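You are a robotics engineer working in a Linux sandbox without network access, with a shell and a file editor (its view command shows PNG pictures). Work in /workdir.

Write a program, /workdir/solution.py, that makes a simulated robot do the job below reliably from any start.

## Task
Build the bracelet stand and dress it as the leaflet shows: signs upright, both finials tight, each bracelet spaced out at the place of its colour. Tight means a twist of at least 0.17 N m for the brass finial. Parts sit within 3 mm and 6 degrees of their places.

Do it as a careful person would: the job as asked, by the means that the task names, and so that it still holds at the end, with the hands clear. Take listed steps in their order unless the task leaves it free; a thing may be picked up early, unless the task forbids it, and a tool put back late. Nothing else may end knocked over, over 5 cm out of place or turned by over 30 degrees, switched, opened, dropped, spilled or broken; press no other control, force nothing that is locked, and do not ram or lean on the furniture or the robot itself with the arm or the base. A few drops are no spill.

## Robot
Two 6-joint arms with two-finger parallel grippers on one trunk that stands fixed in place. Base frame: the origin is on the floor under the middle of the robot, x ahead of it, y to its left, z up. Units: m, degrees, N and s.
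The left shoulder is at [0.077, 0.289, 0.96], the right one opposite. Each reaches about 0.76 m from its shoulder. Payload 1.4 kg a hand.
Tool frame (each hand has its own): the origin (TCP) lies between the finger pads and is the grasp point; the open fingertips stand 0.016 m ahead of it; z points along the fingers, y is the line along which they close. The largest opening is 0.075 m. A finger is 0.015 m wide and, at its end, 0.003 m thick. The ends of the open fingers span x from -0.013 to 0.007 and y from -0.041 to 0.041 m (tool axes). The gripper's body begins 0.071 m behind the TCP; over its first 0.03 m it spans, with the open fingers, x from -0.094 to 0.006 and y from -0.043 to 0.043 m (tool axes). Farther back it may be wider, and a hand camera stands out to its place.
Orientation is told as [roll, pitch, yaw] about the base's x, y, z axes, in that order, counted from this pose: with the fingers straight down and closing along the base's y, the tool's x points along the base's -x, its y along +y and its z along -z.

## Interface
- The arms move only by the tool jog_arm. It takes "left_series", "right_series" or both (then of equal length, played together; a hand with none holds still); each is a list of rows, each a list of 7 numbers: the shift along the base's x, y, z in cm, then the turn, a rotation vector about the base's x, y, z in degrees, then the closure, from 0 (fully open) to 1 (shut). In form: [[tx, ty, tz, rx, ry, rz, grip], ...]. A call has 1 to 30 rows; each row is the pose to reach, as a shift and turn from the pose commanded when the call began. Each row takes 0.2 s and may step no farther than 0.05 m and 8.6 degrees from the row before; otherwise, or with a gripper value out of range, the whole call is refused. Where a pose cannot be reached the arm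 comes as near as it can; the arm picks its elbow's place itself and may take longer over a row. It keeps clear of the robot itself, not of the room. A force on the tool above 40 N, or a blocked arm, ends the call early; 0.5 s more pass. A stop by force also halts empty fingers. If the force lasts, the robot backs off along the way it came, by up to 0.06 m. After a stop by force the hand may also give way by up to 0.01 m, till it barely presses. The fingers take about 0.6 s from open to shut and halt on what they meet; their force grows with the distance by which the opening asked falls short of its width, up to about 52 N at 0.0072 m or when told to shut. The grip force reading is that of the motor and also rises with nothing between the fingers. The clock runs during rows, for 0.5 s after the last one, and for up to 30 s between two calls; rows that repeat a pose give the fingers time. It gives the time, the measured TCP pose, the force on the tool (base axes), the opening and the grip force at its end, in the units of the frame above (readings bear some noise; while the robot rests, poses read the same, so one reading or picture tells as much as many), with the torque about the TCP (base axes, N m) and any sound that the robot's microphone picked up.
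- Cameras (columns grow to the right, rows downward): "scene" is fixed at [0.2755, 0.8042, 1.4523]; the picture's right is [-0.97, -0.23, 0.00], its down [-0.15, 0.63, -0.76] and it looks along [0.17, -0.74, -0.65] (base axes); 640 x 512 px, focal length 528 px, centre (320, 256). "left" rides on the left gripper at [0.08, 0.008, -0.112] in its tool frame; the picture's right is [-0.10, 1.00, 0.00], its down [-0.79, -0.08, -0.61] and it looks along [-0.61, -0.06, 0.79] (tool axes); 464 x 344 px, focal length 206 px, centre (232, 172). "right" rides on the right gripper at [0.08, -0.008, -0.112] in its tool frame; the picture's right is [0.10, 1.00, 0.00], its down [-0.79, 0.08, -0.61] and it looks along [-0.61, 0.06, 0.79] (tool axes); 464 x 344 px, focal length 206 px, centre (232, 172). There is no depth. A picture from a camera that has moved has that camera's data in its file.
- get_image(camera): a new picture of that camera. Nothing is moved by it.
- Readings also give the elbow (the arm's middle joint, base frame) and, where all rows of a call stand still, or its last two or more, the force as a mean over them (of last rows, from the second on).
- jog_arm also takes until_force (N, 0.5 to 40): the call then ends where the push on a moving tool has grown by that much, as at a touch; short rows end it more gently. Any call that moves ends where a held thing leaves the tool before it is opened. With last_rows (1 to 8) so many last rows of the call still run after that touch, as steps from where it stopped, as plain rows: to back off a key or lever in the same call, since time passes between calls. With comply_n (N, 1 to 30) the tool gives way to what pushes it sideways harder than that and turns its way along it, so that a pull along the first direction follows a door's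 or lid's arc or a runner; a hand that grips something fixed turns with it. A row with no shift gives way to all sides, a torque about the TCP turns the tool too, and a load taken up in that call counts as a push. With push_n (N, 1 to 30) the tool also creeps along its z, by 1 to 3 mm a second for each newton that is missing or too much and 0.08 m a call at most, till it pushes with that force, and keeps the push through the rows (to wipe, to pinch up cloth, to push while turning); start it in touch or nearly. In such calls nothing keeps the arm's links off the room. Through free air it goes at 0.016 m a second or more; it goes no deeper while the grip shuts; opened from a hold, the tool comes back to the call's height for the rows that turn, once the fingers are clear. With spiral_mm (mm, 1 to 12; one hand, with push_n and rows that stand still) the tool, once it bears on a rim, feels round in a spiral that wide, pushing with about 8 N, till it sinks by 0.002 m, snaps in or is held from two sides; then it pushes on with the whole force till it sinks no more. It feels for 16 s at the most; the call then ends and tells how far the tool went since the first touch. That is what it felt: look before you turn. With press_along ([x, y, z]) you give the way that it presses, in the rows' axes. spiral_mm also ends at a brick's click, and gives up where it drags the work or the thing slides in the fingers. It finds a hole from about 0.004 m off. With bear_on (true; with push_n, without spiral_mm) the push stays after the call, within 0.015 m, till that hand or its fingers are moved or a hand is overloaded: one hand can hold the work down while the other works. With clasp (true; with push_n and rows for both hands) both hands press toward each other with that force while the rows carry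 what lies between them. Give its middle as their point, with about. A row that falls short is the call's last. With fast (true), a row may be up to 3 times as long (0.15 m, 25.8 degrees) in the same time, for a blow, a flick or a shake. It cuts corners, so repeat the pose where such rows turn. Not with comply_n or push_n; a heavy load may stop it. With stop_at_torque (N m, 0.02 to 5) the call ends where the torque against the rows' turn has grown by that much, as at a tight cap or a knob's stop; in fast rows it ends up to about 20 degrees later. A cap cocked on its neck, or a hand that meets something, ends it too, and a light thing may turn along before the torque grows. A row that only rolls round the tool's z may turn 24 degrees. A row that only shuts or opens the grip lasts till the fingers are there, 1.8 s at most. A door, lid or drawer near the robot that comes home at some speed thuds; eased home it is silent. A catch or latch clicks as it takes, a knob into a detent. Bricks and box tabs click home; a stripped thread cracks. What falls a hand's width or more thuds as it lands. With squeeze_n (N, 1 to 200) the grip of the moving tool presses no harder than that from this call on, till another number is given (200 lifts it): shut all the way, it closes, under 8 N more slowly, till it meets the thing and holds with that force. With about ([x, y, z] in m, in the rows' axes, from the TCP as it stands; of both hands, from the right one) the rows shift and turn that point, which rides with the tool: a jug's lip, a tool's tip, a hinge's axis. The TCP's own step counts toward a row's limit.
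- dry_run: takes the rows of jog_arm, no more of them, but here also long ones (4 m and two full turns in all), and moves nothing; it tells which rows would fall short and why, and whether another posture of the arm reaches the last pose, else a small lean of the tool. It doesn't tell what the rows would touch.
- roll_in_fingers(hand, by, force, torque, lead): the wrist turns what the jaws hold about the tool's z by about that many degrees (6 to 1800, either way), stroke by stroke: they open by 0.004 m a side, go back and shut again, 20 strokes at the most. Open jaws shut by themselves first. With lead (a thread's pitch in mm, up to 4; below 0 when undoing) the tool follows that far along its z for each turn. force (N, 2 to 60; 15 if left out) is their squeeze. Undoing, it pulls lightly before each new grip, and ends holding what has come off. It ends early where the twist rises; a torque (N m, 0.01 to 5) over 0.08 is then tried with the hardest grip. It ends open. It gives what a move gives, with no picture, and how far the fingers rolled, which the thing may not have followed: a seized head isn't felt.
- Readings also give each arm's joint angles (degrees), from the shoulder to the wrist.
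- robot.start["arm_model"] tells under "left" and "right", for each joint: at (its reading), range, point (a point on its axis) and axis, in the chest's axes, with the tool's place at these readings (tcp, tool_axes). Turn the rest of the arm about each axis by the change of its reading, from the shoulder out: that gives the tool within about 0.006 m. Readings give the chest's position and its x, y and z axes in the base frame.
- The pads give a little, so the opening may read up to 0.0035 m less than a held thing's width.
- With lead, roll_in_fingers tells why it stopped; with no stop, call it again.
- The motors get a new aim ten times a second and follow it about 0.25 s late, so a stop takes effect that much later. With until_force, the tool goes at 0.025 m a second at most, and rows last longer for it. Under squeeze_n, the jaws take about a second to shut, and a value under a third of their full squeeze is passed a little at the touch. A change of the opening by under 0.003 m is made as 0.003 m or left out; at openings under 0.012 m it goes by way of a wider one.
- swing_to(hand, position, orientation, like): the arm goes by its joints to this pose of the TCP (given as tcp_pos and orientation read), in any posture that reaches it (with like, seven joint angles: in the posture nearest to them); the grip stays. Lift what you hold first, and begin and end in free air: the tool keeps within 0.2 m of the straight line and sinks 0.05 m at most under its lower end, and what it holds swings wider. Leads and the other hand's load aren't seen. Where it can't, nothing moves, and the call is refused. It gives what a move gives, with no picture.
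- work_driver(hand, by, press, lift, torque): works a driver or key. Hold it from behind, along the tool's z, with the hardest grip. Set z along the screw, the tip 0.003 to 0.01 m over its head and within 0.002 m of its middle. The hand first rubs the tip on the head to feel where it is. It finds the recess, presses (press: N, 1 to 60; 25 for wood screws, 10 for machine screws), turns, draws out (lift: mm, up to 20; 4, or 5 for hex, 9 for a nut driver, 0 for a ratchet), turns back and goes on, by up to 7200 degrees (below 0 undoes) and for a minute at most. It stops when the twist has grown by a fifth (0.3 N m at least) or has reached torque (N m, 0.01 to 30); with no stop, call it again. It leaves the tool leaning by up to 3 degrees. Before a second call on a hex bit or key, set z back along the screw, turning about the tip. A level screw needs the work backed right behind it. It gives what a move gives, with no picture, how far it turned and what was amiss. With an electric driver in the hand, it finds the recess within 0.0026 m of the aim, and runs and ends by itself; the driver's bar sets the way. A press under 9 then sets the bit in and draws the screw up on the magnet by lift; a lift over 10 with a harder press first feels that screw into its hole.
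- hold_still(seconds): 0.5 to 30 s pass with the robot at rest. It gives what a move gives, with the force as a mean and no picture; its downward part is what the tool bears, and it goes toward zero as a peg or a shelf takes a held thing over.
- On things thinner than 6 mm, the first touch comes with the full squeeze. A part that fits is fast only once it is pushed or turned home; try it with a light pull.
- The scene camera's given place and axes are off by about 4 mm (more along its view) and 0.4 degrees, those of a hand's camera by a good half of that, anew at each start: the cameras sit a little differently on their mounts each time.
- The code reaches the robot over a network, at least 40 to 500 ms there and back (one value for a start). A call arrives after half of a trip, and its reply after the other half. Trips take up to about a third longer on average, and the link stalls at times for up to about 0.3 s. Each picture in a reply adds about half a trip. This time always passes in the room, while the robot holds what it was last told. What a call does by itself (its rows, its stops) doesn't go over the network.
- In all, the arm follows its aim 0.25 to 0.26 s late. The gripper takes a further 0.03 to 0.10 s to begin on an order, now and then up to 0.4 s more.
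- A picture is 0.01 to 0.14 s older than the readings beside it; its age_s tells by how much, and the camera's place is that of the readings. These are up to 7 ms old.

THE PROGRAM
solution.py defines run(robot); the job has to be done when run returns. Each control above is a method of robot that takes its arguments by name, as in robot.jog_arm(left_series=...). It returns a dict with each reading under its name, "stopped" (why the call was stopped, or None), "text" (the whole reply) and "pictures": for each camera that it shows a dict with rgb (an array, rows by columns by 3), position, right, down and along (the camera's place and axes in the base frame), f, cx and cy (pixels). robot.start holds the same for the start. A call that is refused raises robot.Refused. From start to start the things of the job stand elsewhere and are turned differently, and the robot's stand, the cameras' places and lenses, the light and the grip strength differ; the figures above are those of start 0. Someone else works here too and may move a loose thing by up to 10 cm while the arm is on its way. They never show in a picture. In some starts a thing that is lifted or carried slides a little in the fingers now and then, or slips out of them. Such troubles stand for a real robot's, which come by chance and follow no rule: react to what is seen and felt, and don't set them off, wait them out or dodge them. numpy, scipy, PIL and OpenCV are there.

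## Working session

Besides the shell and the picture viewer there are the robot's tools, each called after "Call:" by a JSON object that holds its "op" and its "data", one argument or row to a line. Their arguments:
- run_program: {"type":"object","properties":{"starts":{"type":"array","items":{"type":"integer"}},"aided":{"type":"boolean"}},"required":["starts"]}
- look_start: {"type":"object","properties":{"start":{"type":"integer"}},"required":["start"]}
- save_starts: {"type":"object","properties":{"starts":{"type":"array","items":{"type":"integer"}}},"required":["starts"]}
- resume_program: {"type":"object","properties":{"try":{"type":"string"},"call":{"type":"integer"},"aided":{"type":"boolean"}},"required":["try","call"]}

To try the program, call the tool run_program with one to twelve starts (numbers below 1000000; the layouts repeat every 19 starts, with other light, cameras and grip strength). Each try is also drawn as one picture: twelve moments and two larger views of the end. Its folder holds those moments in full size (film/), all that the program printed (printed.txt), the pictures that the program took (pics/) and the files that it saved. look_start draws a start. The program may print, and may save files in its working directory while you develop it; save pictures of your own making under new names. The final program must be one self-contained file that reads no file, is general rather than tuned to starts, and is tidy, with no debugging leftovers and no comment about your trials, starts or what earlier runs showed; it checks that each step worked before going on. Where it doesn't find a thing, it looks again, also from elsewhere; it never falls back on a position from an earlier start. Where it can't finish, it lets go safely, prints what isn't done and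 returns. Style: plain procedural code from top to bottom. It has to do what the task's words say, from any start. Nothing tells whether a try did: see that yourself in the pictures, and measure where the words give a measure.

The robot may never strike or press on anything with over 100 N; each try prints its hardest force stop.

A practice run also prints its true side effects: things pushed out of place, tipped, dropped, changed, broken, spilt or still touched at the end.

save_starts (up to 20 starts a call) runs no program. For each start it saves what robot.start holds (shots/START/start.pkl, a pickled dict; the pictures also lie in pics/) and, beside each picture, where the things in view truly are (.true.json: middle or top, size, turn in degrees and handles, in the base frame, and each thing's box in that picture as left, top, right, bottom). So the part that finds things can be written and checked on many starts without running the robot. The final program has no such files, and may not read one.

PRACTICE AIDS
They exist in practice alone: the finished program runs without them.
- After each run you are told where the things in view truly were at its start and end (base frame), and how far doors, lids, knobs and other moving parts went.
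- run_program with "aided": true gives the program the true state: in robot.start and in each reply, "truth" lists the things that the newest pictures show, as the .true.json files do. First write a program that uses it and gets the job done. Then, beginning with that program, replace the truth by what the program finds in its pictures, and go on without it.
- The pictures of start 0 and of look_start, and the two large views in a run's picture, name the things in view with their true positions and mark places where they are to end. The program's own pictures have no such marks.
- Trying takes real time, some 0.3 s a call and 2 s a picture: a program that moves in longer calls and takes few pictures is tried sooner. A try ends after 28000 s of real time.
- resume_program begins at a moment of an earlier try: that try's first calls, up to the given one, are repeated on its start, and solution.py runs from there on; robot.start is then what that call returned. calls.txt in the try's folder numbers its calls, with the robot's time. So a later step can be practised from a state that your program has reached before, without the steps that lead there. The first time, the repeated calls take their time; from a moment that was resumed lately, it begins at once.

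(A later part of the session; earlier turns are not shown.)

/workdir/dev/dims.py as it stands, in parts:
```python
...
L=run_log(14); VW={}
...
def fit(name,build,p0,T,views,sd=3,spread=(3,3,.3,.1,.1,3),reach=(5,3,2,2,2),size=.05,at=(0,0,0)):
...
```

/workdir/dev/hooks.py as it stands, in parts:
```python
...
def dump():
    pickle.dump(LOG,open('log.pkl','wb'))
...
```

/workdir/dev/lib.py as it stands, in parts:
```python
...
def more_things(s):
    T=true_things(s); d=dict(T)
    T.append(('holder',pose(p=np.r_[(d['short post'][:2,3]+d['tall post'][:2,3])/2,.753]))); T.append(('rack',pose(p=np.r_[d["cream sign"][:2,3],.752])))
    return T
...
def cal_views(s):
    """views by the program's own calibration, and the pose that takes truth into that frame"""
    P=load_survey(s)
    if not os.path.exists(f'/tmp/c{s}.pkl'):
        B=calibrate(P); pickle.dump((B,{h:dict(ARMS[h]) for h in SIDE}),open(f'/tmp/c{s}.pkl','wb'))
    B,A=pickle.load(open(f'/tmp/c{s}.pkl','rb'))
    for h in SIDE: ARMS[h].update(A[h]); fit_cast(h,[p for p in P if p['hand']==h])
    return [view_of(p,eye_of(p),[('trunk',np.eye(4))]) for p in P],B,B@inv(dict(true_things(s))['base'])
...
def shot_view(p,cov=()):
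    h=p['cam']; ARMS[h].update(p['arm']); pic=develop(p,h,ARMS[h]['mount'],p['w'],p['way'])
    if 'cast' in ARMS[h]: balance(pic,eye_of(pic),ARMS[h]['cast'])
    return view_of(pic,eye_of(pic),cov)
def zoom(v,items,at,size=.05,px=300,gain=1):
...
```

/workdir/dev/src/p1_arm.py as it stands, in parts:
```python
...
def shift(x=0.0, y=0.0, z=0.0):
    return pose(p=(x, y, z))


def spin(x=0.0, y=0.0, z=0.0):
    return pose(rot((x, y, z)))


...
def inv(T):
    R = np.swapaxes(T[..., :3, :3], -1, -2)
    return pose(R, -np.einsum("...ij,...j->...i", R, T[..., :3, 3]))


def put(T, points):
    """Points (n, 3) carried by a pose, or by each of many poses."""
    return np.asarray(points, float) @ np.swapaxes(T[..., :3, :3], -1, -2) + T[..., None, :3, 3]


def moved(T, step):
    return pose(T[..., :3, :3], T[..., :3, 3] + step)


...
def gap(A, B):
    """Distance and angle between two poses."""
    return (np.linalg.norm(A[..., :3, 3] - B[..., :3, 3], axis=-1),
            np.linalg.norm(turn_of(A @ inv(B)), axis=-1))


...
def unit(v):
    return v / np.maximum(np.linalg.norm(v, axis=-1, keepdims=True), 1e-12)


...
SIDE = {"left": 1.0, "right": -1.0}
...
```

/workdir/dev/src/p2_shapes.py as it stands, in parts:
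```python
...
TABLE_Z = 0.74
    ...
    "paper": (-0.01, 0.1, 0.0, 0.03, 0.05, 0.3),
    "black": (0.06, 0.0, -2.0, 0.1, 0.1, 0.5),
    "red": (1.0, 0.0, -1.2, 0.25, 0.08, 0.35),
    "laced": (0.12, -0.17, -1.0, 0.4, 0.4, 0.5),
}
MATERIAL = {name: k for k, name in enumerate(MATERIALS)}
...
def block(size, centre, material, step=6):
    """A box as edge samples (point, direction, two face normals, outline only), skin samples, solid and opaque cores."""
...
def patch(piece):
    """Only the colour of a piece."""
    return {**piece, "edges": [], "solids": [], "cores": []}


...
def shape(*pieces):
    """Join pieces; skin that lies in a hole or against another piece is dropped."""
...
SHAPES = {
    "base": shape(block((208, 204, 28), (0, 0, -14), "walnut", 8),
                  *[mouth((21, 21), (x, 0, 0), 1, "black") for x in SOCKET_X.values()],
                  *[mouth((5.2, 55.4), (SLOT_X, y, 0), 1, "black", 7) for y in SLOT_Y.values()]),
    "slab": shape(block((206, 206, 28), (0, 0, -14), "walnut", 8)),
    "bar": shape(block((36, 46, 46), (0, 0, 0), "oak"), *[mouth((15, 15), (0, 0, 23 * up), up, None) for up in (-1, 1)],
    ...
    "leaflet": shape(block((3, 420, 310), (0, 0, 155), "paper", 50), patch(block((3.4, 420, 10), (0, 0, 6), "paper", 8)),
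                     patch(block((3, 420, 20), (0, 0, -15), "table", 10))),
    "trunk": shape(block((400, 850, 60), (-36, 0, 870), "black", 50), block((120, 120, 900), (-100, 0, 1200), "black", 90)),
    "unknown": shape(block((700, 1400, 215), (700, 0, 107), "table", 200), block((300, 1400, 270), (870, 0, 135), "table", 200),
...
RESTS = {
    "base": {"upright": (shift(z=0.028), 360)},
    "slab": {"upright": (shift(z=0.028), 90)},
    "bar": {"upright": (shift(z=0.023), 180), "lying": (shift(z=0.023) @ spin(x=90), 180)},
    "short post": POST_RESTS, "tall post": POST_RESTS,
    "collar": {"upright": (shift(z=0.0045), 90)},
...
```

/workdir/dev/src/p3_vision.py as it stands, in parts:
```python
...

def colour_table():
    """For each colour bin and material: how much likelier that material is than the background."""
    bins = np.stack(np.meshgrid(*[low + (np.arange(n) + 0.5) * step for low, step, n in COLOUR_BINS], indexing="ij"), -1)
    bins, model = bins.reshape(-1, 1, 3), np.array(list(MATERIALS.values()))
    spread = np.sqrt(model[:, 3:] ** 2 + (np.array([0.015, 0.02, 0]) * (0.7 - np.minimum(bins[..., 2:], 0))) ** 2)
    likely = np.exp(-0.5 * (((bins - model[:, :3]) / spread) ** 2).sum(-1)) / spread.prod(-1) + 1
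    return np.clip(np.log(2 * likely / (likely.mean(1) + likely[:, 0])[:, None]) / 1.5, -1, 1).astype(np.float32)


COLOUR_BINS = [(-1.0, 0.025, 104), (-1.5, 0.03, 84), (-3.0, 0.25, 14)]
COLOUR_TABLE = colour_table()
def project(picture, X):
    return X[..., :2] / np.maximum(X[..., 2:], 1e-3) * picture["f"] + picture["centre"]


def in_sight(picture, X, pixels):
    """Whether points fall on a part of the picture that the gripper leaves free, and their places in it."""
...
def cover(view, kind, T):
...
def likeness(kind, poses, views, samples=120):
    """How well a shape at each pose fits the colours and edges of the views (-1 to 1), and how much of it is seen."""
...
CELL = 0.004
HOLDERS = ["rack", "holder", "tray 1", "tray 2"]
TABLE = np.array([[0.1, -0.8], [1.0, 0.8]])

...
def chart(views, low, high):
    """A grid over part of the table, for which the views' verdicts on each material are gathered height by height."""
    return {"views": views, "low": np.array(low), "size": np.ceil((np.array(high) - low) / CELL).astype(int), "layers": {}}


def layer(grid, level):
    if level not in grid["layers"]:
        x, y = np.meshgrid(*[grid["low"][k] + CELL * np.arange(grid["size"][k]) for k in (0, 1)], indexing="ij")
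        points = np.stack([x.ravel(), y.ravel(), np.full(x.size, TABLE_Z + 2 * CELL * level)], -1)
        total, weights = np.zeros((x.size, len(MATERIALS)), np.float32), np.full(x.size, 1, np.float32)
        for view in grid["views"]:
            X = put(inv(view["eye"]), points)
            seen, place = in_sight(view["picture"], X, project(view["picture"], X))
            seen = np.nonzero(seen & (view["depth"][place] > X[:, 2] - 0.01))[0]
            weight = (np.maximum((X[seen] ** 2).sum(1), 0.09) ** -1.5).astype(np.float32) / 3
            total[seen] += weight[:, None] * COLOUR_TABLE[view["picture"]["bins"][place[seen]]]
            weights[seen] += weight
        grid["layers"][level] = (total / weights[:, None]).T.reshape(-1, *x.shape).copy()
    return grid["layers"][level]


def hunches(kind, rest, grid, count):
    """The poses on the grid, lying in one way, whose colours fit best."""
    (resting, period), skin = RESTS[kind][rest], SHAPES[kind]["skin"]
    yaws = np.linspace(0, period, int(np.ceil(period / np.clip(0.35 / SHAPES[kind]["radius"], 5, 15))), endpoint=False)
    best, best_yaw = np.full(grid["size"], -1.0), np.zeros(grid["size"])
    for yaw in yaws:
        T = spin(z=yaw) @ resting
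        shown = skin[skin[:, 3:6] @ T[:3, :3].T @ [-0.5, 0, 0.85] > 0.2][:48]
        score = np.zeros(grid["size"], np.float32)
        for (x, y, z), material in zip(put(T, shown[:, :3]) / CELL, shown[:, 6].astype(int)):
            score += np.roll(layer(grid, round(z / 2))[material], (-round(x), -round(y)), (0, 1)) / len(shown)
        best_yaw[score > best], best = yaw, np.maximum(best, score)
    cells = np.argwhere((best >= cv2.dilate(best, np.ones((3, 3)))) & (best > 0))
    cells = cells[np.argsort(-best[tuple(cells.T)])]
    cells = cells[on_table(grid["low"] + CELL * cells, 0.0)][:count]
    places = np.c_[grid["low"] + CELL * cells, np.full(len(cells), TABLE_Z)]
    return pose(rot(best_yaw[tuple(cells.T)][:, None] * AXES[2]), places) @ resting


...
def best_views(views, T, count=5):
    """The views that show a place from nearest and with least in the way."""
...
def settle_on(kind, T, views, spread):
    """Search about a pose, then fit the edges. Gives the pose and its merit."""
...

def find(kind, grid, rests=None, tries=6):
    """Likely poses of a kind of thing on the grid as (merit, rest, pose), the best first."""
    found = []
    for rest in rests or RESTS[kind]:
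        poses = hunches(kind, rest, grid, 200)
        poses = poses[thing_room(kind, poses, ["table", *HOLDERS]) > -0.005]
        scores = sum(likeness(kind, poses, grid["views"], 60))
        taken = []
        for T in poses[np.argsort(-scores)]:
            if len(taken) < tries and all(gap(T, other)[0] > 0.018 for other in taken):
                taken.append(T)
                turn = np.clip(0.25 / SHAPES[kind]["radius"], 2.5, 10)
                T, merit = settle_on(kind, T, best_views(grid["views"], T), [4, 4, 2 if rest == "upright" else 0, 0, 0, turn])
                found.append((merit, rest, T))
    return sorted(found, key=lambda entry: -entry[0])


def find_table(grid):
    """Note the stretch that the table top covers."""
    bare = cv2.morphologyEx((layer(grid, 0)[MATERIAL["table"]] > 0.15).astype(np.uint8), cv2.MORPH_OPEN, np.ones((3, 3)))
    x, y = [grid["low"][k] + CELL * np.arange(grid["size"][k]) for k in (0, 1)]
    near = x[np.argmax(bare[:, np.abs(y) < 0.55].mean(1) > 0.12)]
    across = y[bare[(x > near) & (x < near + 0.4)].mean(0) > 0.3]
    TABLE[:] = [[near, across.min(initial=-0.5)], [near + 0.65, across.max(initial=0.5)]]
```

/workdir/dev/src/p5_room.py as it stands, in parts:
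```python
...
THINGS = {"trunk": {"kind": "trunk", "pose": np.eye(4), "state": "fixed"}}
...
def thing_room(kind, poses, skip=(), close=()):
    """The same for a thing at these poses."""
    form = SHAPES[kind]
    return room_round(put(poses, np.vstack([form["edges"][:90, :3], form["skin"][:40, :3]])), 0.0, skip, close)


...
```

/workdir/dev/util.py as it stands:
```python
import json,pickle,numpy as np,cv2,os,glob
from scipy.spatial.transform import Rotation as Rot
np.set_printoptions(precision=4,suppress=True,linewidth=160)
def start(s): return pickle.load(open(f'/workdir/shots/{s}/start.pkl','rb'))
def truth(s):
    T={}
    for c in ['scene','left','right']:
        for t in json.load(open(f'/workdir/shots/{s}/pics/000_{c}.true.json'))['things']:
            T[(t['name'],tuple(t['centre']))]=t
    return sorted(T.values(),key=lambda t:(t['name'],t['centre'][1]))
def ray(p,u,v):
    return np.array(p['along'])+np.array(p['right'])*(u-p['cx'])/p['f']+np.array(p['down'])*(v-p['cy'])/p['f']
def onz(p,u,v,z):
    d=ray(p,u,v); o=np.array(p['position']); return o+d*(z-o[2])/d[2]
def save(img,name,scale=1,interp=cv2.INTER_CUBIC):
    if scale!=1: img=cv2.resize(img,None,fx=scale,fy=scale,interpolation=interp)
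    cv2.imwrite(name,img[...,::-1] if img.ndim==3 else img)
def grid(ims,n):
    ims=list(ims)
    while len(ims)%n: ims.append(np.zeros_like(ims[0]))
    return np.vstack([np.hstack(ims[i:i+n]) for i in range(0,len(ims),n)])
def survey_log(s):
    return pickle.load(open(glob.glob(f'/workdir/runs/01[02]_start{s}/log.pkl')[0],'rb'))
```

View /tmp/o.png

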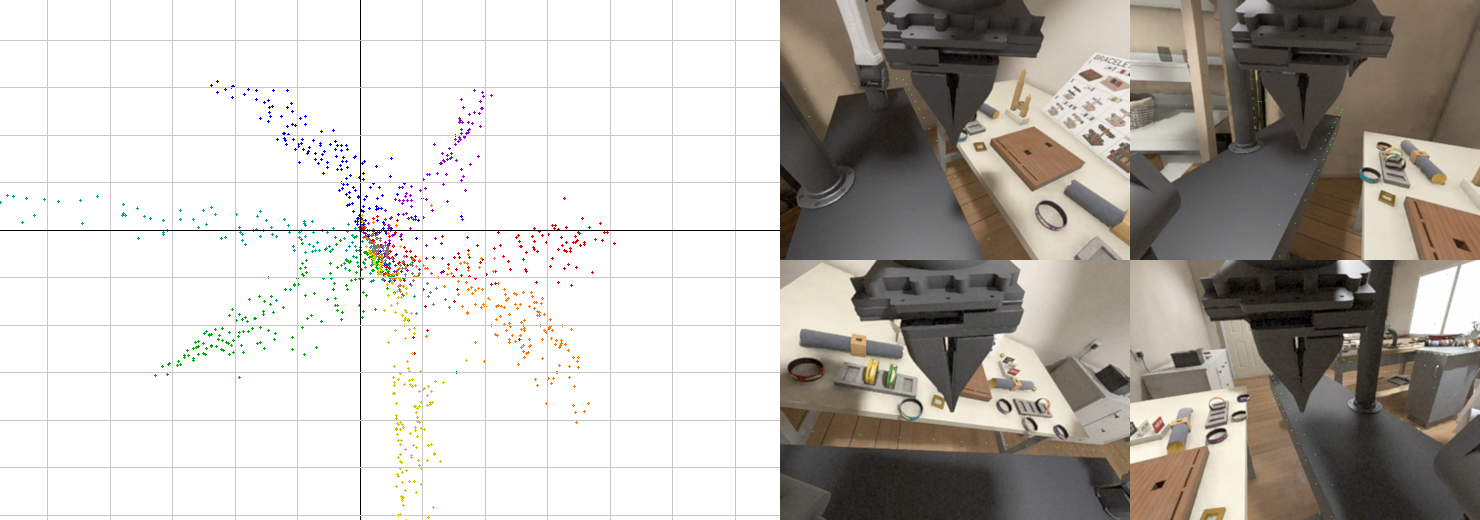

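```bash
cd /workdir/dev && cat > tr.py <<'E'
from dims import *
B,n=L['survey']; arm={h:[p for p in L['shots'] if p['cam']==h][-1]['arm'] for h in SIDE}
V=VW['trunkl']+VW['trunkr']+[shot_view(dict(L['shots'][i],arm=arm[L['shots'][i]['cam']])) for i in (12,13,14,27,28,29,44,45,67)]
for z0 in (.85,.865):
    ims=fit('trunk x0,x1,w',lambda x0,x1,w: shape(block((x1-x0,w,1),((x0+x1)/2,0,0),'black',15)),[-200.1,162.1,840.1],shift(z=z0),V,sd=30,spread=(.1,3,10,.1,.1,.1),reach=(15,10,6,4,3,2))
E
python tr.py
```

```text
trunk x0,x1,w [-209.97  161.86  891.15] [ -0.41  -8.22 854.29] -0.0 nudge [0.89 0.01 0.02 0.34 0.03 0.09]
trunk x0,x1,w [-191.16  161.51  885.7 ] [ -0.22  -8.97 855.85] -0.1 nudge [0.86 0.01 0.01 0.02 0.02 0.08]
```

```bash
cd /workdir/dev && python - <<'E'
p='src/p2_shapes.py'; s=open(p).read()
s=s.replace('block((400, 850, 60), (-36, 0, 870), "black", 50), block((120, 120, 900), (-100, 0, 1200)','block((370, 910, 36), (-20, 0, 839), "black", 50), block((90, 90, 900), (-100, 0, 1200)')
s=s.replace('"laced": (0.12, -0.17, -1.0, 0.4, 0.4, 0.5)','"laced": (0.1, -0.2, -1.15, 0.55, 0.55, 0.45)')
s=s.replace('"black": (0.06, 0.0, -2.0, 0.1, 0.1, 0.5)','"black": (0.08, 0.0, -2.1, 0.11, 0.1, 0.5)')
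s=s.replace('''                     patch(block((3, 420, 20), (0, 0, -15), "table", 10))),''','''                     patch(block((3, 420, 20), (0, 0, -15), "table", 10)),
                     {**block((200, 430, 315), (103, 0, 157), "paper", 200), "edges": [], "skin": []}),''')
open(p,'w').write(s)
p='src/p3_vision.py'; s=open(p).read()
a=s.index('def find(kind'); b=s.index('def find_table')
s=s[:a]+'''def find(kind, grid, rests=None, tries=6):
    """Likely poses of a kind of thing on the grid as (merit, rest, pose), the best first."""
    found, radius = [], SHAPES[kind]["radius"]
    slack, turn = max(4, 40 * radius), np.clip(0.25 / radius, 2.5, 10)
    for rest in rests or RESTS[kind]:
        poses, taken = hunches(kind, rest, grid, 200), []
        poses = poses[thing_room(kind, poses, ["table", *HOLDERS]) > -0.005]
        for T in poses[np.argsort(-sum(likeness(kind, poses, grid["views"], 60)))]:
            if len(taken) < tries and all(gap(T, other)[0] > 0.0045 * slack for other in taken):
                taken.append(T)
                spread = [slack, slack, 2 if rest == "upright" else 0, 0, 0, turn]
                T, merit = settle_on(kind, T, best_views(grid["views"], T), spread)
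                found.append((merit, rest, T))
    return sorted(found, key=lambda entry: -entry[0])


def hues_of(T, views):
    """For a bracelet, the share of its outside that shows each colour."""
    skin = SHAPES["bracelet"]["skin"]
    skin, tints = skin[skin[:, 6] == MATERIAL["laced"]], []
    for view in best_views(views, T, 8):
        camera = inv(view["eye"]) @ T
        X = put(camera, skin[:, :3])
        seen, place = in_sight(view["picture"], X, project(view["picture"], X))
        seen &= (view["depth"][place] > X[:, 2] - 0.006) & ((unit(X) * (skin[:, 3:6] @ camera[:3, :3].T)).sum(1) < -0.3)
        tints += list(view["picture"]["tint"].reshape(-1, 3)[place[seen], :2] - LACE)
    tints, rays = np.reshape(tints, (-1, 2)), np.array(list(HUES.values())) - LACE
    shares = ((unit(tints) @ unit(rays).T > 0.96) & (np.linalg.norm(tints, axis=1) > 0.35)[:, None]).sum(0) / (len(tints) + 5)
    return dict(zip([*HUES, "white"], [*shares, 0.2 - shares.max()]))


'''+s[b:]
s=s.replace('''COLOUR_BINS = [''','''LACE = (0.12, -0.17)
HUES = {"teal": (-1.0, 0.08), "blue": (-0.4, 0.6), "purple": (0.43, 0.55), "red": (0.85, -0.02),
        "orange": (0.75, -0.52), "yellow": (0.22, -1.1), "green": (-0.6, -0.6)}
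COLOUR_BINS = [''')
open(p,'w').write(s)
E
cat >> src/p7_look.py <<'E'


def enter(name, kind, T, views, rest="upright", state="loose"):
    THINGS[name] = {"kind": kind, "pose": T, "rest": rest, "state": state}
    for view in views:
        cover(view, kind, T)


def gather(kind, names, views, least, rests=("upright",)):
    """Find the things of one kind that aren't known yet, the clearest first."""
    while missing := [name for name in names if name not in THINGS]:
        found = find(kind, chart(views, TABLE[0] - 0.05, TABLE[1]), rests, len(missing) + 3)
        if not found or found[0][0] < least:
            return
        for merit, rest, T in found:
            if missing and merit >= min(found[0][0], least + 0.15) and thing_room(kind, T, ["table", *HOLDERS]) > -0.004:
                enter(missing.pop(0), kind, T, views, rest)
        if all(name not in THINGS for name in names[len(names) - len(missing) - 1:]):
            return


def gather_signs(views):
    """The red sign is the easiest to see; the others stand in the rack's other slots."""
    gather("red sign", ["red sign"], views, 0.4)
    if "red sign" in THINGS and "rack" not in THINGS:
        red = THINGS["red sign"]["pose"]
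        red = THINGS["red sign"]["pose"] = red @ spin(z=180 * (red[0, 0] < 0))
        slots = [red @ shift(x=0.04 * k) for k in range(-2, 3)]
        fits = {kind: [settle_on(kind, T, best_views(views, T), [1.5, 1.5, 0.5, 0, 0, 1]) for T in slots] for kind in ("cream sign", "black sign")}
        orders = [(i, j) for i in range(5) for j in range(5) if len({i, j, 2}) == 3 and np.ptp([i, j, 2]) == 2]
        i, j = max(orders, key=lambda order: fits["cream sign"][order[0]][1] + fits["black sign"][order[1]][1])
        enter("cream sign", "cream sign", fits["cream sign"][i][0], views)
        enter("black sign", "black sign", fits["black sign"][j][0], views)
        enter("rack", "rack", slots[(i + j + 2) // 3] @ shift(z=-0.022), views, state="fixed")


def take_stock(views):
    """Find in the views all that isn't known yet. Gives the names of what is still missing."""
    bracelets = [f"bracelet {k}" for k in range(8)]
    gather("leaflet", ["leaflet"], views, 0.25)
    gather("bar", ["bar 1", "bar 2"], views, 0.4)
    gather("tall post", ["tall post"], views, 0.35)
    gather("short post", ["short post"], views, 0.3)
    if "tall post" in THINGS and "short post" in THINGS and "holder" not in THINGS:
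        a, b = THINGS["tall post"]["pose"][:3, 3], THINGS["short post"]["pose"][:3, 3]
        T = moved(spin(z=np.degrees(np.arctan2(b[0] - a[0], a[1] - b[1]))), np.r_[(a + b)[:2] / 2, TABLE_Z + 0.015])
        enter("holder", "holder", T, views, state="fixed")
    gather_signs(views)
    gather("bracelet", bracelets, views, 0.5, None)
    gather("tray", ["tray 1", "tray 2"], views, 0.3)
    gather("bracelet", bracelets, views, 0.4, None)
    gather("collar", ["collar 1", "collar 2"], views, 0.45)
    gather("finial", ["finial 1", "finial 2"], views, 0.5)
    names = ["leaflet", "holder", "rack", "bar 1", "bar 2", "tray 1", "tray 2", "collar 1", "collar 2", "finial 1", "finial 2", *bracelets]
    return [name for name in names if name not in THINGS]
E
cat > det2.py <<'E'
from lib import *
import lib
np.set_printoptions(precision=3)
_find=find; LAST={}
def find2(kind,*a):
    F=_find(kind,*a); LAST[kind]=F; MER.update({id(T):m for m,r,T in F}); KEEP.append(F); return F
lib.find=find2
for s in map(int,sys.argv[1:]):
    TABLE[:]=[[.1,-.8],[1,.8]]; MER={}; KEEP=[]; t0=time.time()
    for n in list(THINGS)[1:]: del THINGS[n]
    V,B,F2=cal_views(s); TT=[(k,F2@T) for k,T in more_things(s)]; find_table(chart(V,*TABLE)); enter('base','base',B,V); miss=take_stock(V)
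    o=''
    for n,t in list(THINGS.items())[2:]:
        T=t['pose']; d=[np.linalg.norm(P[:3,3]-T[:3,3]) for k,P in TT if k==t['kind']]
        if t['kind']=='bracelet': h=hues_of(T,V); c=sorted(h,key=h.get)[::-1]; n='%s%d'%(c[0][:3].upper(),100*(h[c[0]]-h[c[1]]))+t['rest'][0]
        o+=' %s:%d%s'%(n[:6] if t['kind']=='bracelet' else n[:3],100*MER.get(id(T),0),'/%.0f'%(1000*min(d)) if d and min(d)<.03 else '(%d,%d)'%(T[0,3]*1000,T[1,3]*1000))
    print(s,'%ds'%(time.time()-t0),'edge %.3f'%(TABLE[0,0]-dict(TT)['tall post'][0,3]+.31),'MISSING',miss,o); pickle.dump((dict(THINGS),TABLE.copy()),open(f'/tmp/d{s}.pkl','wb'))
E
export OMP_NUM_THREADS=1 OPENBLAS_NUM_THREADS=1; (python det2.py 0 2 5 > /tmp/a.txt 2>&1 & python det2.py 9 13 3 > /tmp/b.txt 2>&1; wait); cat /tmp/a.txt /tmp/b.txt | tr -s ' '
```

```text
0 25s edge -0.008 MISSING [] lea:54(731,-18) bar:74/1 bar:73/3 tal:56/1 sho:38/5 hol:0/2 red:0/3 cre:0/2 bla:0/2 rac:0/3 PUR37l:74/2 RED9l:72/2 TEA46l:68/1 PUR36l:76/2 RED8l:73/2 TEA48l:71/1 PUR35l:76/2 RED6l:74/2 tra:55(395,-362) tra:46(387,252) col:72/1 col:66/2 fin:74(522,-438) fin:69(730,-308)
2 25s edge -0.007 MISSING [] lea:58(607,-122) bar:71/4 bar:64/3 tal:58/3 sho:45/3 hol:0/2 red:0/3 cre:0/4 bla:0/2 rac:0/3 GRE21l:84/2 TEA31l:74/1 RED7l:71/3 PUR36l:69/3 TEA31l:76/1 PUR38l:71/2 RED0l:71/3 TEA32l:76/1 tra:62(282,-302) tra:59(377,315) col:71/3 col:69/2 fin:69(669,-395) fin:68(670,-395)
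5 29s edge -0.006 MISSING [] lea:45(647,125) bar:69/2 bar:67/2 tal:60/4 sho:41/3 hol:0/3 red:0/2 cre:0/2 bla:0/2 rac:0/3 RED10l:73/3 RED8l:74/3 RED9l:74/3 RED9l:74/3 RED9l:74/3 RED9l:74/3 RED9l:74/3 RED9l:74/3 tra:48(259,316) tra:45(293,-257) col:69/2 col:66/3 fin:72(480,-446) fin:70(612,-273)
9 28s edge 0.014 MISSING [] lea:47(611,71) bar:68/4 bar:65/3 tal:61/3 sho:41/5 hol:0/3 red:0/6 cre:0/5 bla:0/5 rac:0/8 RED13l:71/4 RED16l:71/4 RED13l:70/4 RED15l:71/4 RED13l:72/4 RED14l:72/4 RED14l:72/4 RED14l:72/4 tra:53(296,-250) tra:48(207,294) col:72/2 col:67/5 fin:70(382,-397) fin:69(328,-509)
13 24s edge -0.005 MISSING [] lea:40(727,126) bar:68/2 bar:48/2 tal:54/3 sho:35/8 hol:0/5 red:0/2 cre:0/2 bla:0/3 rac:0/3 PUR49l:73/2 GRE22l:65/3 PUR52l:71/2 GRE23l:65/3 PUR52l:72/2 GRE23l:65/2 PUR50l:72/2 GRE23l:65/2 tra:48(335,402) tra:37(335,424) col:72/1 col:62/4 fin:74(554,-295) fin:69(704,-258)
3 20s edge -0.008 MISSING [] lea:56(744,61) bar:70/1 bar:69/2 tal:62/2 sho:39/1 hol:0/2 red:0/2 cre:0/2 bla:0/2 rac:0/3 PUR22l:72/1 WHI6l:67/2 PUR17l:73/1 WHI10l:68/2 PUR25l:73/1 WHI10l:67/2 PUR25l:74/1 WHI10l:67/2 tra:55(368,431) tra:55(368,431) col:70/2 col:64/4 fin:74(563,-255) fin:72(476,-341)
```

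```bash
cd /workdir/dev && python - <<'E'
p='src/p3_vision.py'; s=open(p).read()
s=s.replace('''poses = poses[thing_room(kind, poses, ["table", *HOLDERS]) > -0.005]''','''poses = poses[is_vacant(kind, poses)]''')
s=s.replace('''HOLDERS = ["rack", "holder", "tray 1", "tray 2"]
''','''HOLDERS = ("rack", "holder", "tray")
''')
s=s.replace('''def find(kind''','''def is_vacant(kind, poses):
    """Whether a thing could be at each pose, given those that are known; only holders take others in."""
    skip = [name for name, thing in THINGS.items() if (kind in HOLDERS) != (thing["kind"] in HOLDERS) or thing["state"] == "held"]
    centres = np.array([thing["pose"][:3, 3] for name, thing in THINGS.items() if name not in skip])
    apart = np.linalg.norm(poses[..., None, :3, 3] - centres, axis=-1).min(-1)
    return (thing_room(kind, poses, ["table", *skip]) > -0.005) & (apart > min(0.02, SHAPES[kind]["radius"]))


def find(kind''')
s=s.replace("0.2 - shares.max()","0.12 - shares.max()").replace("axis=1) > 0.35)","axis=1) > 0.3)")
open(p,'w').write(s)
p='src/p7_look.py'; s=open(p).read()
s=s.replace('''        for merit, rest, T in found:
            if missing and merit >= min(found[0][0], least + 0.15) and thing_room(kind, T, ["table", *HOLDERS]) > -0.004:
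                enter(missing.pop(0), kind, T, views, rest)
        if all(name not in THINGS for name in names[len(names) - len(missing) - 1:]):
            return
''','''        for merit, rest, T in found:
            if missing and merit >= min(found[0][0], least + 0.15) and is_vacant(kind, T):
                enter(missing.pop(0), kind, T, views, rest)
''')
s=s.replace('''        found = find(kind, chart(views, TABLE[0] - 0.05, TABLE[1]), rests, len(missing) + 3)
''','''        found = find(kind, chart(views, TABLE[0] - 0.05, TABLE[1]), rests, len(missing) + 3)
        found = [(merit, rest, T) for merit, rest, T in found if is_vacant(kind, T)]
''')
open(p,'w').write(s)
E
export OMP_NUM_THREADS=1 OPENBLAS_NUM_THREADS=1; (python det2.py 0 2 5 1 4 6 7 8 > /tmp/a.txt 2>&1 & python det2.py 9 13 3 10 11 12 14 > /tmp/b.txt 2>&1; wait); cat /tmp/a.txt /tmp/b.txt | tr -s ' ' | sed -E 's/ (hol|red|cre|bla|rac):0\/[0-8]//g; s/ (bar|tal|col):[5-8][0-9]\/[0-6]//g; s/ fin:[67][0-9]\(/ f(/g'
```

```text
0 32s edge -0.008 MISSING ['tray 2', 'bracelet 7'] lea:54(731,-18) sho:38/5 PUR40l:74/2 RED10l:72/2 TEA48l:68/1 BLU29l:62(296,-470) GRE47u:61/2 ORA62u:60/5 tra:61(395,-363) YEL67u:49/2 f(522,-438) f(730,-308)
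2 28s edge -0.007 MISSING ['finial 2', 'bracelet 6', 'bracelet 7'] lea:58(607,-122) sho:45/3 GRE23l:84/2 TEA37l:74/1 RED5l:71/3 PUR42l:69/3 ORA65u:64/3 BLU45u:61(281,-374) tra:66(282,-302) tra:59(377,315) f(669,-395)
5 29s edge -0.006 MISSING ['bracelet 6', 'bracelet 7'] lea:45(647,125) sho:41/3 RED9l:73/3 BLU1l:62(252,-401) PUR69u:58/2 TEA47u:55/2 GRE44u:57/2 YEL51u:51/2 tra:67(259,312) tra:50(290,-256) f(480,-446) f(612,-273)
1 30s edge -0.008 MISSING ['bracelet 6', 'bracelet 7'] lea:62(646,-150) sho:41/3 TEA27l:72/2 RED6l:69/5 PUR30l:69/2 GRE42u:61/3 BLU51u:56(266,-412) ORA46u:55/3 tra:63(284,-342) tra:52(305,313) f(578,-415) f(615,-313)
4 26s edge -0.001 MISSING ['bracelet 6', 'bracelet 7'] lea:55(666,16) sho:42/4 PUR35l:77/2 TEA32l:75/1 ORA26l:69/1 GRE46u:61/3 YEL62u:52/6 tra:63(282,-251) tra:50(282,-300) RED29u:46/11 f(462,-271) f(558,-439)
6 26s edge -0.008 MISSING ['bracelet 7'] lea:57(717,147) sho:44/4 RED3l:72/1 PUR28l:70/1 TEA46u:57/1 GRE38u:54/1 ORA55u:53/3 tra:58(354,268) tra:51(371,-178) YEL50u:44/4 WHI12u:40(842,360) f(610,-229) f(594,-298)
7 30s edge -0.005 MISSING ['bracelet 6', 'bracelet 7'] lea:46(642,-14) sho:41/4 TEA30l:76/0 PUR25l:63/0 GRE50u:59/2 BLU31u:53(258,-383) tra:53(352,223) tra:52(256,-310) ORA55u:52/2 YEL61u:46/1 f(354,-455) f(383,-305)
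8 22s edge -0.002 MISSING ['bracelet 6', 'bracelet 7'] lea:58(717,-9) sho:40/3 PUR39l:76/2 GRE35l:75/3 TEA40l:68/2 RED43l:67/4 YEL58u:54/3 tra:72(338,351) tra:53(314,-224) ORA47u:51/3 f(617,-308) f(719,-300)
9 28s edge 0.014 MISSING ['bracelet 5', 'bracelet 6', 'bracelet 7'] lea:47(611,71) sho:41/5 RED14l:71/4 ORA50u:52/2 tra:57(296,-250) tra:48(207,294) WHI2u:40(245,194) GRE30u:47/6 TEA9l:40(164,165) f(382,-397) f(328,-509)
13 27s edge -0.005 MISSING ['tray 2', 'bracelet 5', 'bracelet 6', 'bracelet 7'] lea:40(727,126) bar:48/2 sho:35/8 PUR55l:73/2 GRE24l:65/3 WHI0l:62/3 TEA19l:53/2 ORA42u:53/2 tra:48(335,402) f(554,-295) f(704,-258)
3 27s edge -0.008 MISSING ['bracelet 7'] lea:56(744,61) sho:39/1 PUR22l:72/1 ORA5l:67/2 GRE33u:62/2 YEL62u:61/2 ORA60u:60/3 TEA48u:57/1 BLU55u:50(387,-225) tra:67(368,431) tra:61(366,383) f(563,-255) f(476,-341)
10 20s edge -0.010 MISSING ['bracelet 5', 'bracelet 6', 'bracelet 7'] lea:54(734,-98) sho:42/3 PUR19l:73/1 TEA29l:71/1 GRE34u:69/1 ORA45u:60/2 tra:66(349,-387) tra:49(353,-435) RED30u:47/2 f(509,-550) f(541,-427)
11 26s edge -0.002 MISSING ['bracelet 7'] lea:60(708,-6) sho:40/6 ORA5l:75/3 PUR21l:71/0 ORA40l:64/1 GRE41u:60/1 TEA52u:59/1 BLU58u:58(394,-260) YEL73u:55/2 tra:68(318,336) tra:61(331,290) f(560,-230) f(618,-214)
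12 27s edge -0.008 MISSING ['bracelet 7'] lea:47(687,13) sho:40/7 PUR20l:74/2 RED11l:69/1 TEA62u:65/1 BLU14l:64(309,-308) GRE55u:61/0 ORA60u:59/3 YEL69u:56/2 tra:60(443,403) tra:57(389,-203) f(582,-258) f(549,-356)
14 27s edge -0.001 MISSING ['tray 2', 'bracelet 6', 'bracelet 7'] lea:49(623,46) sho:43/3 GRE41l:78/1 TEA45l:76/1 PUR22l:73/1 ORA60u:58/3 BLU47u:58(279,-372) tra:63(278,-300) RED31u:43/3 f(502,-379) f(306,-514)
```

```bash
cd /workdir/dev && cat > look2.py <<'E'
from lib import *
ims=[]
for a in sys.argv[1:]:
    s,x,y=map(int,a.split(',')); V,B,F2=cal_views(s); TH,_=pickle.load(open(f'/tmp/d{s}.pkl','rb')); p=np.array([x/1e3,y/1e3,.76])
    W=best_views(V,shift(*p),2)
    ims+=[zoom(v,[(t['kind'],t['pose']) for t in TH.values() if t['kind'] in('bracelet','tray','finial')],p,.17,420) for v in W]
save(grid(ims,4),'/tmp/o.png')
E
rm /tmp/o.png; python look2.py 9,230,300 9,260,-280 10,350,-390 13,340,-230
```

```text
(no output)
```

View /tmp/o.png

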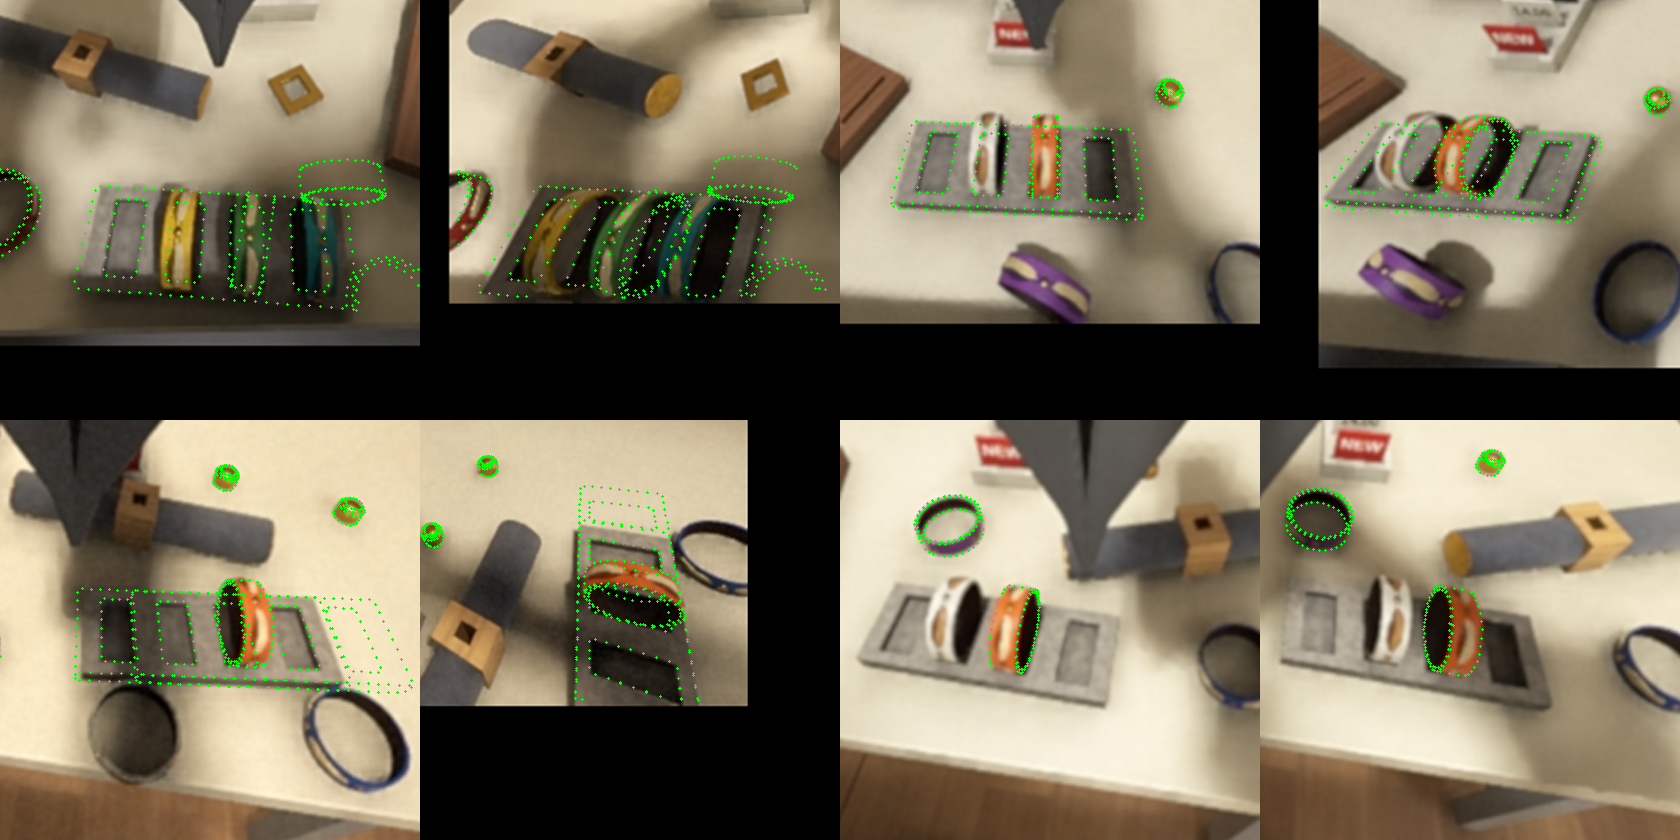

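```bash
cd /workdir/dev && cat > dbg1.py <<'E'
from lib import *
for s,x,y,rest in ((10,.272,-.48,'lying'),(9,.203,-.281,'upright'),(13,.345,-.2,'upright')):
    V,B,F2=cal_views(s); TH,TB=pickle.load(open(f'/tmp/d{s}.pkl','rb')); TABLE[:]=TB; THINGS.clear(); THINGS.update(TH)
    for t in list(TH.values())[1:]:
        for v in V: cover(v,t['kind'],t['pose'])
    G=chart(V,TABLE[0]-.05,TABLE[1]); H=hunches('bracelet',rest,G,2000); d=np.linalg.norm(H[:,:2,3]-[x,y],axis=1); ok=is_vacant('bracelet',H); c,e=likeness('bracelet',H,V,60)
    print(s,len(H),[(int(i),int(d[i]*1000),bool(ok[i]),round(c[i],2),round(e[i],2)) for i in np.nonzero(d<.035)[0][:6]])
    print('   top',[(int(i),(H[i,:2,3]*1000).astype(int).tolist(),round(c[i],2),round(e[i],2)) for i in np.argsort(-(c+e)*ok)[:6]])
    print('   first',(H[:200:20,:2,3]*1000).astype(int).tolist())
E
python dbg1.py | sed 's/np.float64//g'
```

```text
10 85 []
   top [(37, [278, 582], (0.29), (0.17)), (45, [278, 562], (0.15), (0.24)), (42, [270, 562], (0.11), (0.17)), (32, [286, 562], (0.06), (0.19)), (81, [286, 553], (0.0), (0.1)), (0, [866, 97], (0.34), (0.05))]
   first [[866, 97], [458, 21], [786, -126], [786, -54], [530, -122]]
9 210 [(43, 26, True, (0.35), (0.05)), (46, 29, True, (0.22), (0.15)), (55, 19, True, (0.36), (0.2)), (64, 27, True, (0.25), (0.3)), (65, 13, True, (0.22), (0.06)), (76, 7, True, (0.39), (0.23))]
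   top [(0, [182, 93], (0.9), (0.1)), (15, [178, -70], (0.69), (0.2)), (3, [194, 113], (0.85), (0.04)), (25, [178, -102], (0.62), (0.22)), (1, [202, 126], (0.82), (0.03)), (2, [202, 118], (0.8), (0.04))]
   first [[182, 93], [746, 285], [182, 189], [298, -274], [202, 238], [210, 317], [626, -102], [802, 113], [162, -350], [182, -430]]
13 101 [(13, 16, False, (0.39), (0.58))]
   top [(21, [286, 605], (0.24), (0.1)), (11, [546, 750], (0.25), (0.09)), (5, [258, 437], (0.23), (0.07)), (6, [534, 750], (0.23), (0.06)), (23, [602, 397], (0.04), (0.19)), (14, [258, 593], (0.16), (0.05))]
   first [[850, 346], [294, 429], [390, 722], [626, 413], [798, 49], [790, 21]]
```

```bash
cd /workdir/dev && python - <<'E'
p='src/p2_shapes.py'; s=open(p).read()
s=s.replace('"laced": (0.1, -0.2, -1.15, 0.55, 0.55, 0.45)','"laced": (0.14, -0.22, -0.6, 0.07, 0.1, 0.45)')
open(p,'w').write(s)
p='src/p3_vision.py'; s=open(p).read()
s=s.replace('''    return np.clip(np.log(2 * likely / (likely.mean(1) + likely[:, 0])[:, None]) / 1.5, -1, 1).astype(np.float32)
''','''    verdicts = np.clip(np.log(2 * likely / (likely.mean(1) + likely[:, 0])[:, None]) / 1.5, -1, 1)
    dyed = (dye_of(bins[:, 0, :2]).any(1) & (verdicts[:, MATERIAL["walnut"]] < 0.3)) - 0.6
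    verdicts[:, MATERIAL["laced"]] = np.max([2.5 * dyed, verdicts[:, MATERIAL["laced"]], 0.5 * verdicts[:, MATERIAL["paper"]]], 0)
    return verdicts.astype(np.float32)
''')
s=s.replace('''def colour_table():''','''def dye_of(tints):
    """Whether each tint shows each of the bracelets' dyes."""
    tints, rays = tints - LACE, np.array(list(HUES.values())) - LACE
    return (unit(tints) @ unit(rays).T > 0.95) & (np.linalg.norm(tints, axis=1) > 0.3)[:, None]


def colour_table():''')
s=s.replace('''place[seen], :2] - LACE)
    tints, rays = np.reshape(tints, (-1, 2)), np.array(list(HUES.values())) - LACE
    shares = ((unit(tints) @ unit(rays).T > 0.96) & (np.linalg.norm(tints, axis=1) > 0.3)[:, None]).sum(0) / (len(tints) + 5)
''','''place[seen], :2])
    shares = dye_of(np.reshape(tints, (-1, 2))).sum(0) / (len(tints) + 5)
''')
s=s.replace('''        grid["layers"][level] = (total / weights[:, None]).T.reshape(-1, *x.shape).copy()
''','''        grid["layers"][level] = (total / weights[:, None]).T.reshape(-1, *x.shape).copy()
''')
s=s.replace('''(best > 0))''','''(best > -0.3))''')
s=s.replace('''    return (thing_room(kind, poses, ["table", *skip]) > -0.005) & (apart > min(0.02, SHAPES[kind]["radius"]))''','''    return (thing_room(kind, poses, ["table", *skip]) > -0.005) & (apart > min(0.02, SHAPES[kind]["radius"]) * (1 + 4 * (kind == "tray")))''')
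open(p,'w').write(s)
E
cat > dbg1.py <<'E'
from lib import *
for s in map(int,sys.argv[1:]):
    V,B,F2=cal_views(s); TH,TB=pickle.load(open(f'/tmp/d{s}.pkl','rb')); TABLE[:]=TB; THINGS.clear(); THINGS.update({n:t for n,t in TH.items() if t['kind'] not in('bracelet','tray')})
    for t in list(THINGS.values())[1:]:
        for v in V: cover(v,t['kind'],t['pose'])
    G=chart(V,TABLE[0]-.05,TABLE[1]); t0=time.time(); F=find('bracelet',G,None,30); o=[]; seen=[]
    for m,r,T in F:
        if all(gap(T,U)[0]>.025 for U in seen) and len(seen)<11:
            seen.append(T); h=hues_of(T,V); c,e=likeness('bracelet',T[None],best_views(V,T),200); o.append('%s%s%d(c%d e%d)'%(max(h,key=h.get)[:3].upper(),r[0],m*100,c[0]*100,e[0]*100))
    print(s,'%ds'%(time.time()-t0),*o)
E
export OMP_NUM_THREADS=1 OPENBLAS_NUM_THREADS=1; (python dbg1.py 0 2 5 > /tmp/a.txt 2>&1 & python dbg1.py 9 13 10 > /tmp/b.txt 2>&1; wait); cat /tmp/a.txt /tmp/b.txt
```

```text
0 6s PURl79(c64 e86) REDl75(c59 e82) TEAl73(c58 e80) BLUl68(c52 e76) ORAu65(c63 e58) GREu63(c62 e55) YELu59(c68 e47) WHIl58(c44 e69) WHIl38(c73 e20) WHIl34(c23 e35) WHIu33(c66 e8)
2 6s GREl83(c76 e86) REDl75(c52 e84) TEAl75(c55 e85) PURl74(c50 e86) ORAu68(c58 e61) BLUu66(c64 e63) YELu64(c63 e59) WHIu60(c42 e62) WHIl40(c20 e38) BLUu29(c35 e24) WHIu29(c40 e11)
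5 5s REDl76(c67 e80) ORAl67(c47 e78) PURu66(c66 e62) TEAu61(c59 e58) YELu56(c50 e50) GREu54(c42 e55) ORAu53(c38 e52) WHIu49(c22 e53) WHIu36(c69 e34) WHIl35(c73 e16) WHIu33(c85 e8)
9 5s REDl71(c57 e81) BLUl67(c44 e76) YELu58(c51 e54) GREu57(c53 e52) ORAu56(c41 e57) PURu49(c51 e44) TEAu41(c55 e37) GREl38(c75 e11) WHIu37(c82 e17) WHIu37(c84 e20) WHIu36(c45 e34)
13 5s PURl75(c74 e85) ORAl68(c58 e76) GREl66(c55 e71) BLUl63(c35 e79) ORAu60(c51 e59) YELl56(c30 e80) TEAl54(c26 e78) WHIu50(c31 e58) REDu21(c9 e10) WHIu20(c23 e1) WHIu19(c7 e19)
10 5s PURl78(c63 e83) TEAl74(c53 e84) GREu69(c63 e64) BLUl68(c49 e77) ORAu64(c63 e60) YELl63(c31 e84) WHIl62(c46 e71) REDu60(c50 e63) WHIl43(c31 e46) WHIl29(c45 e20) WHIu28(c61 e15)
```

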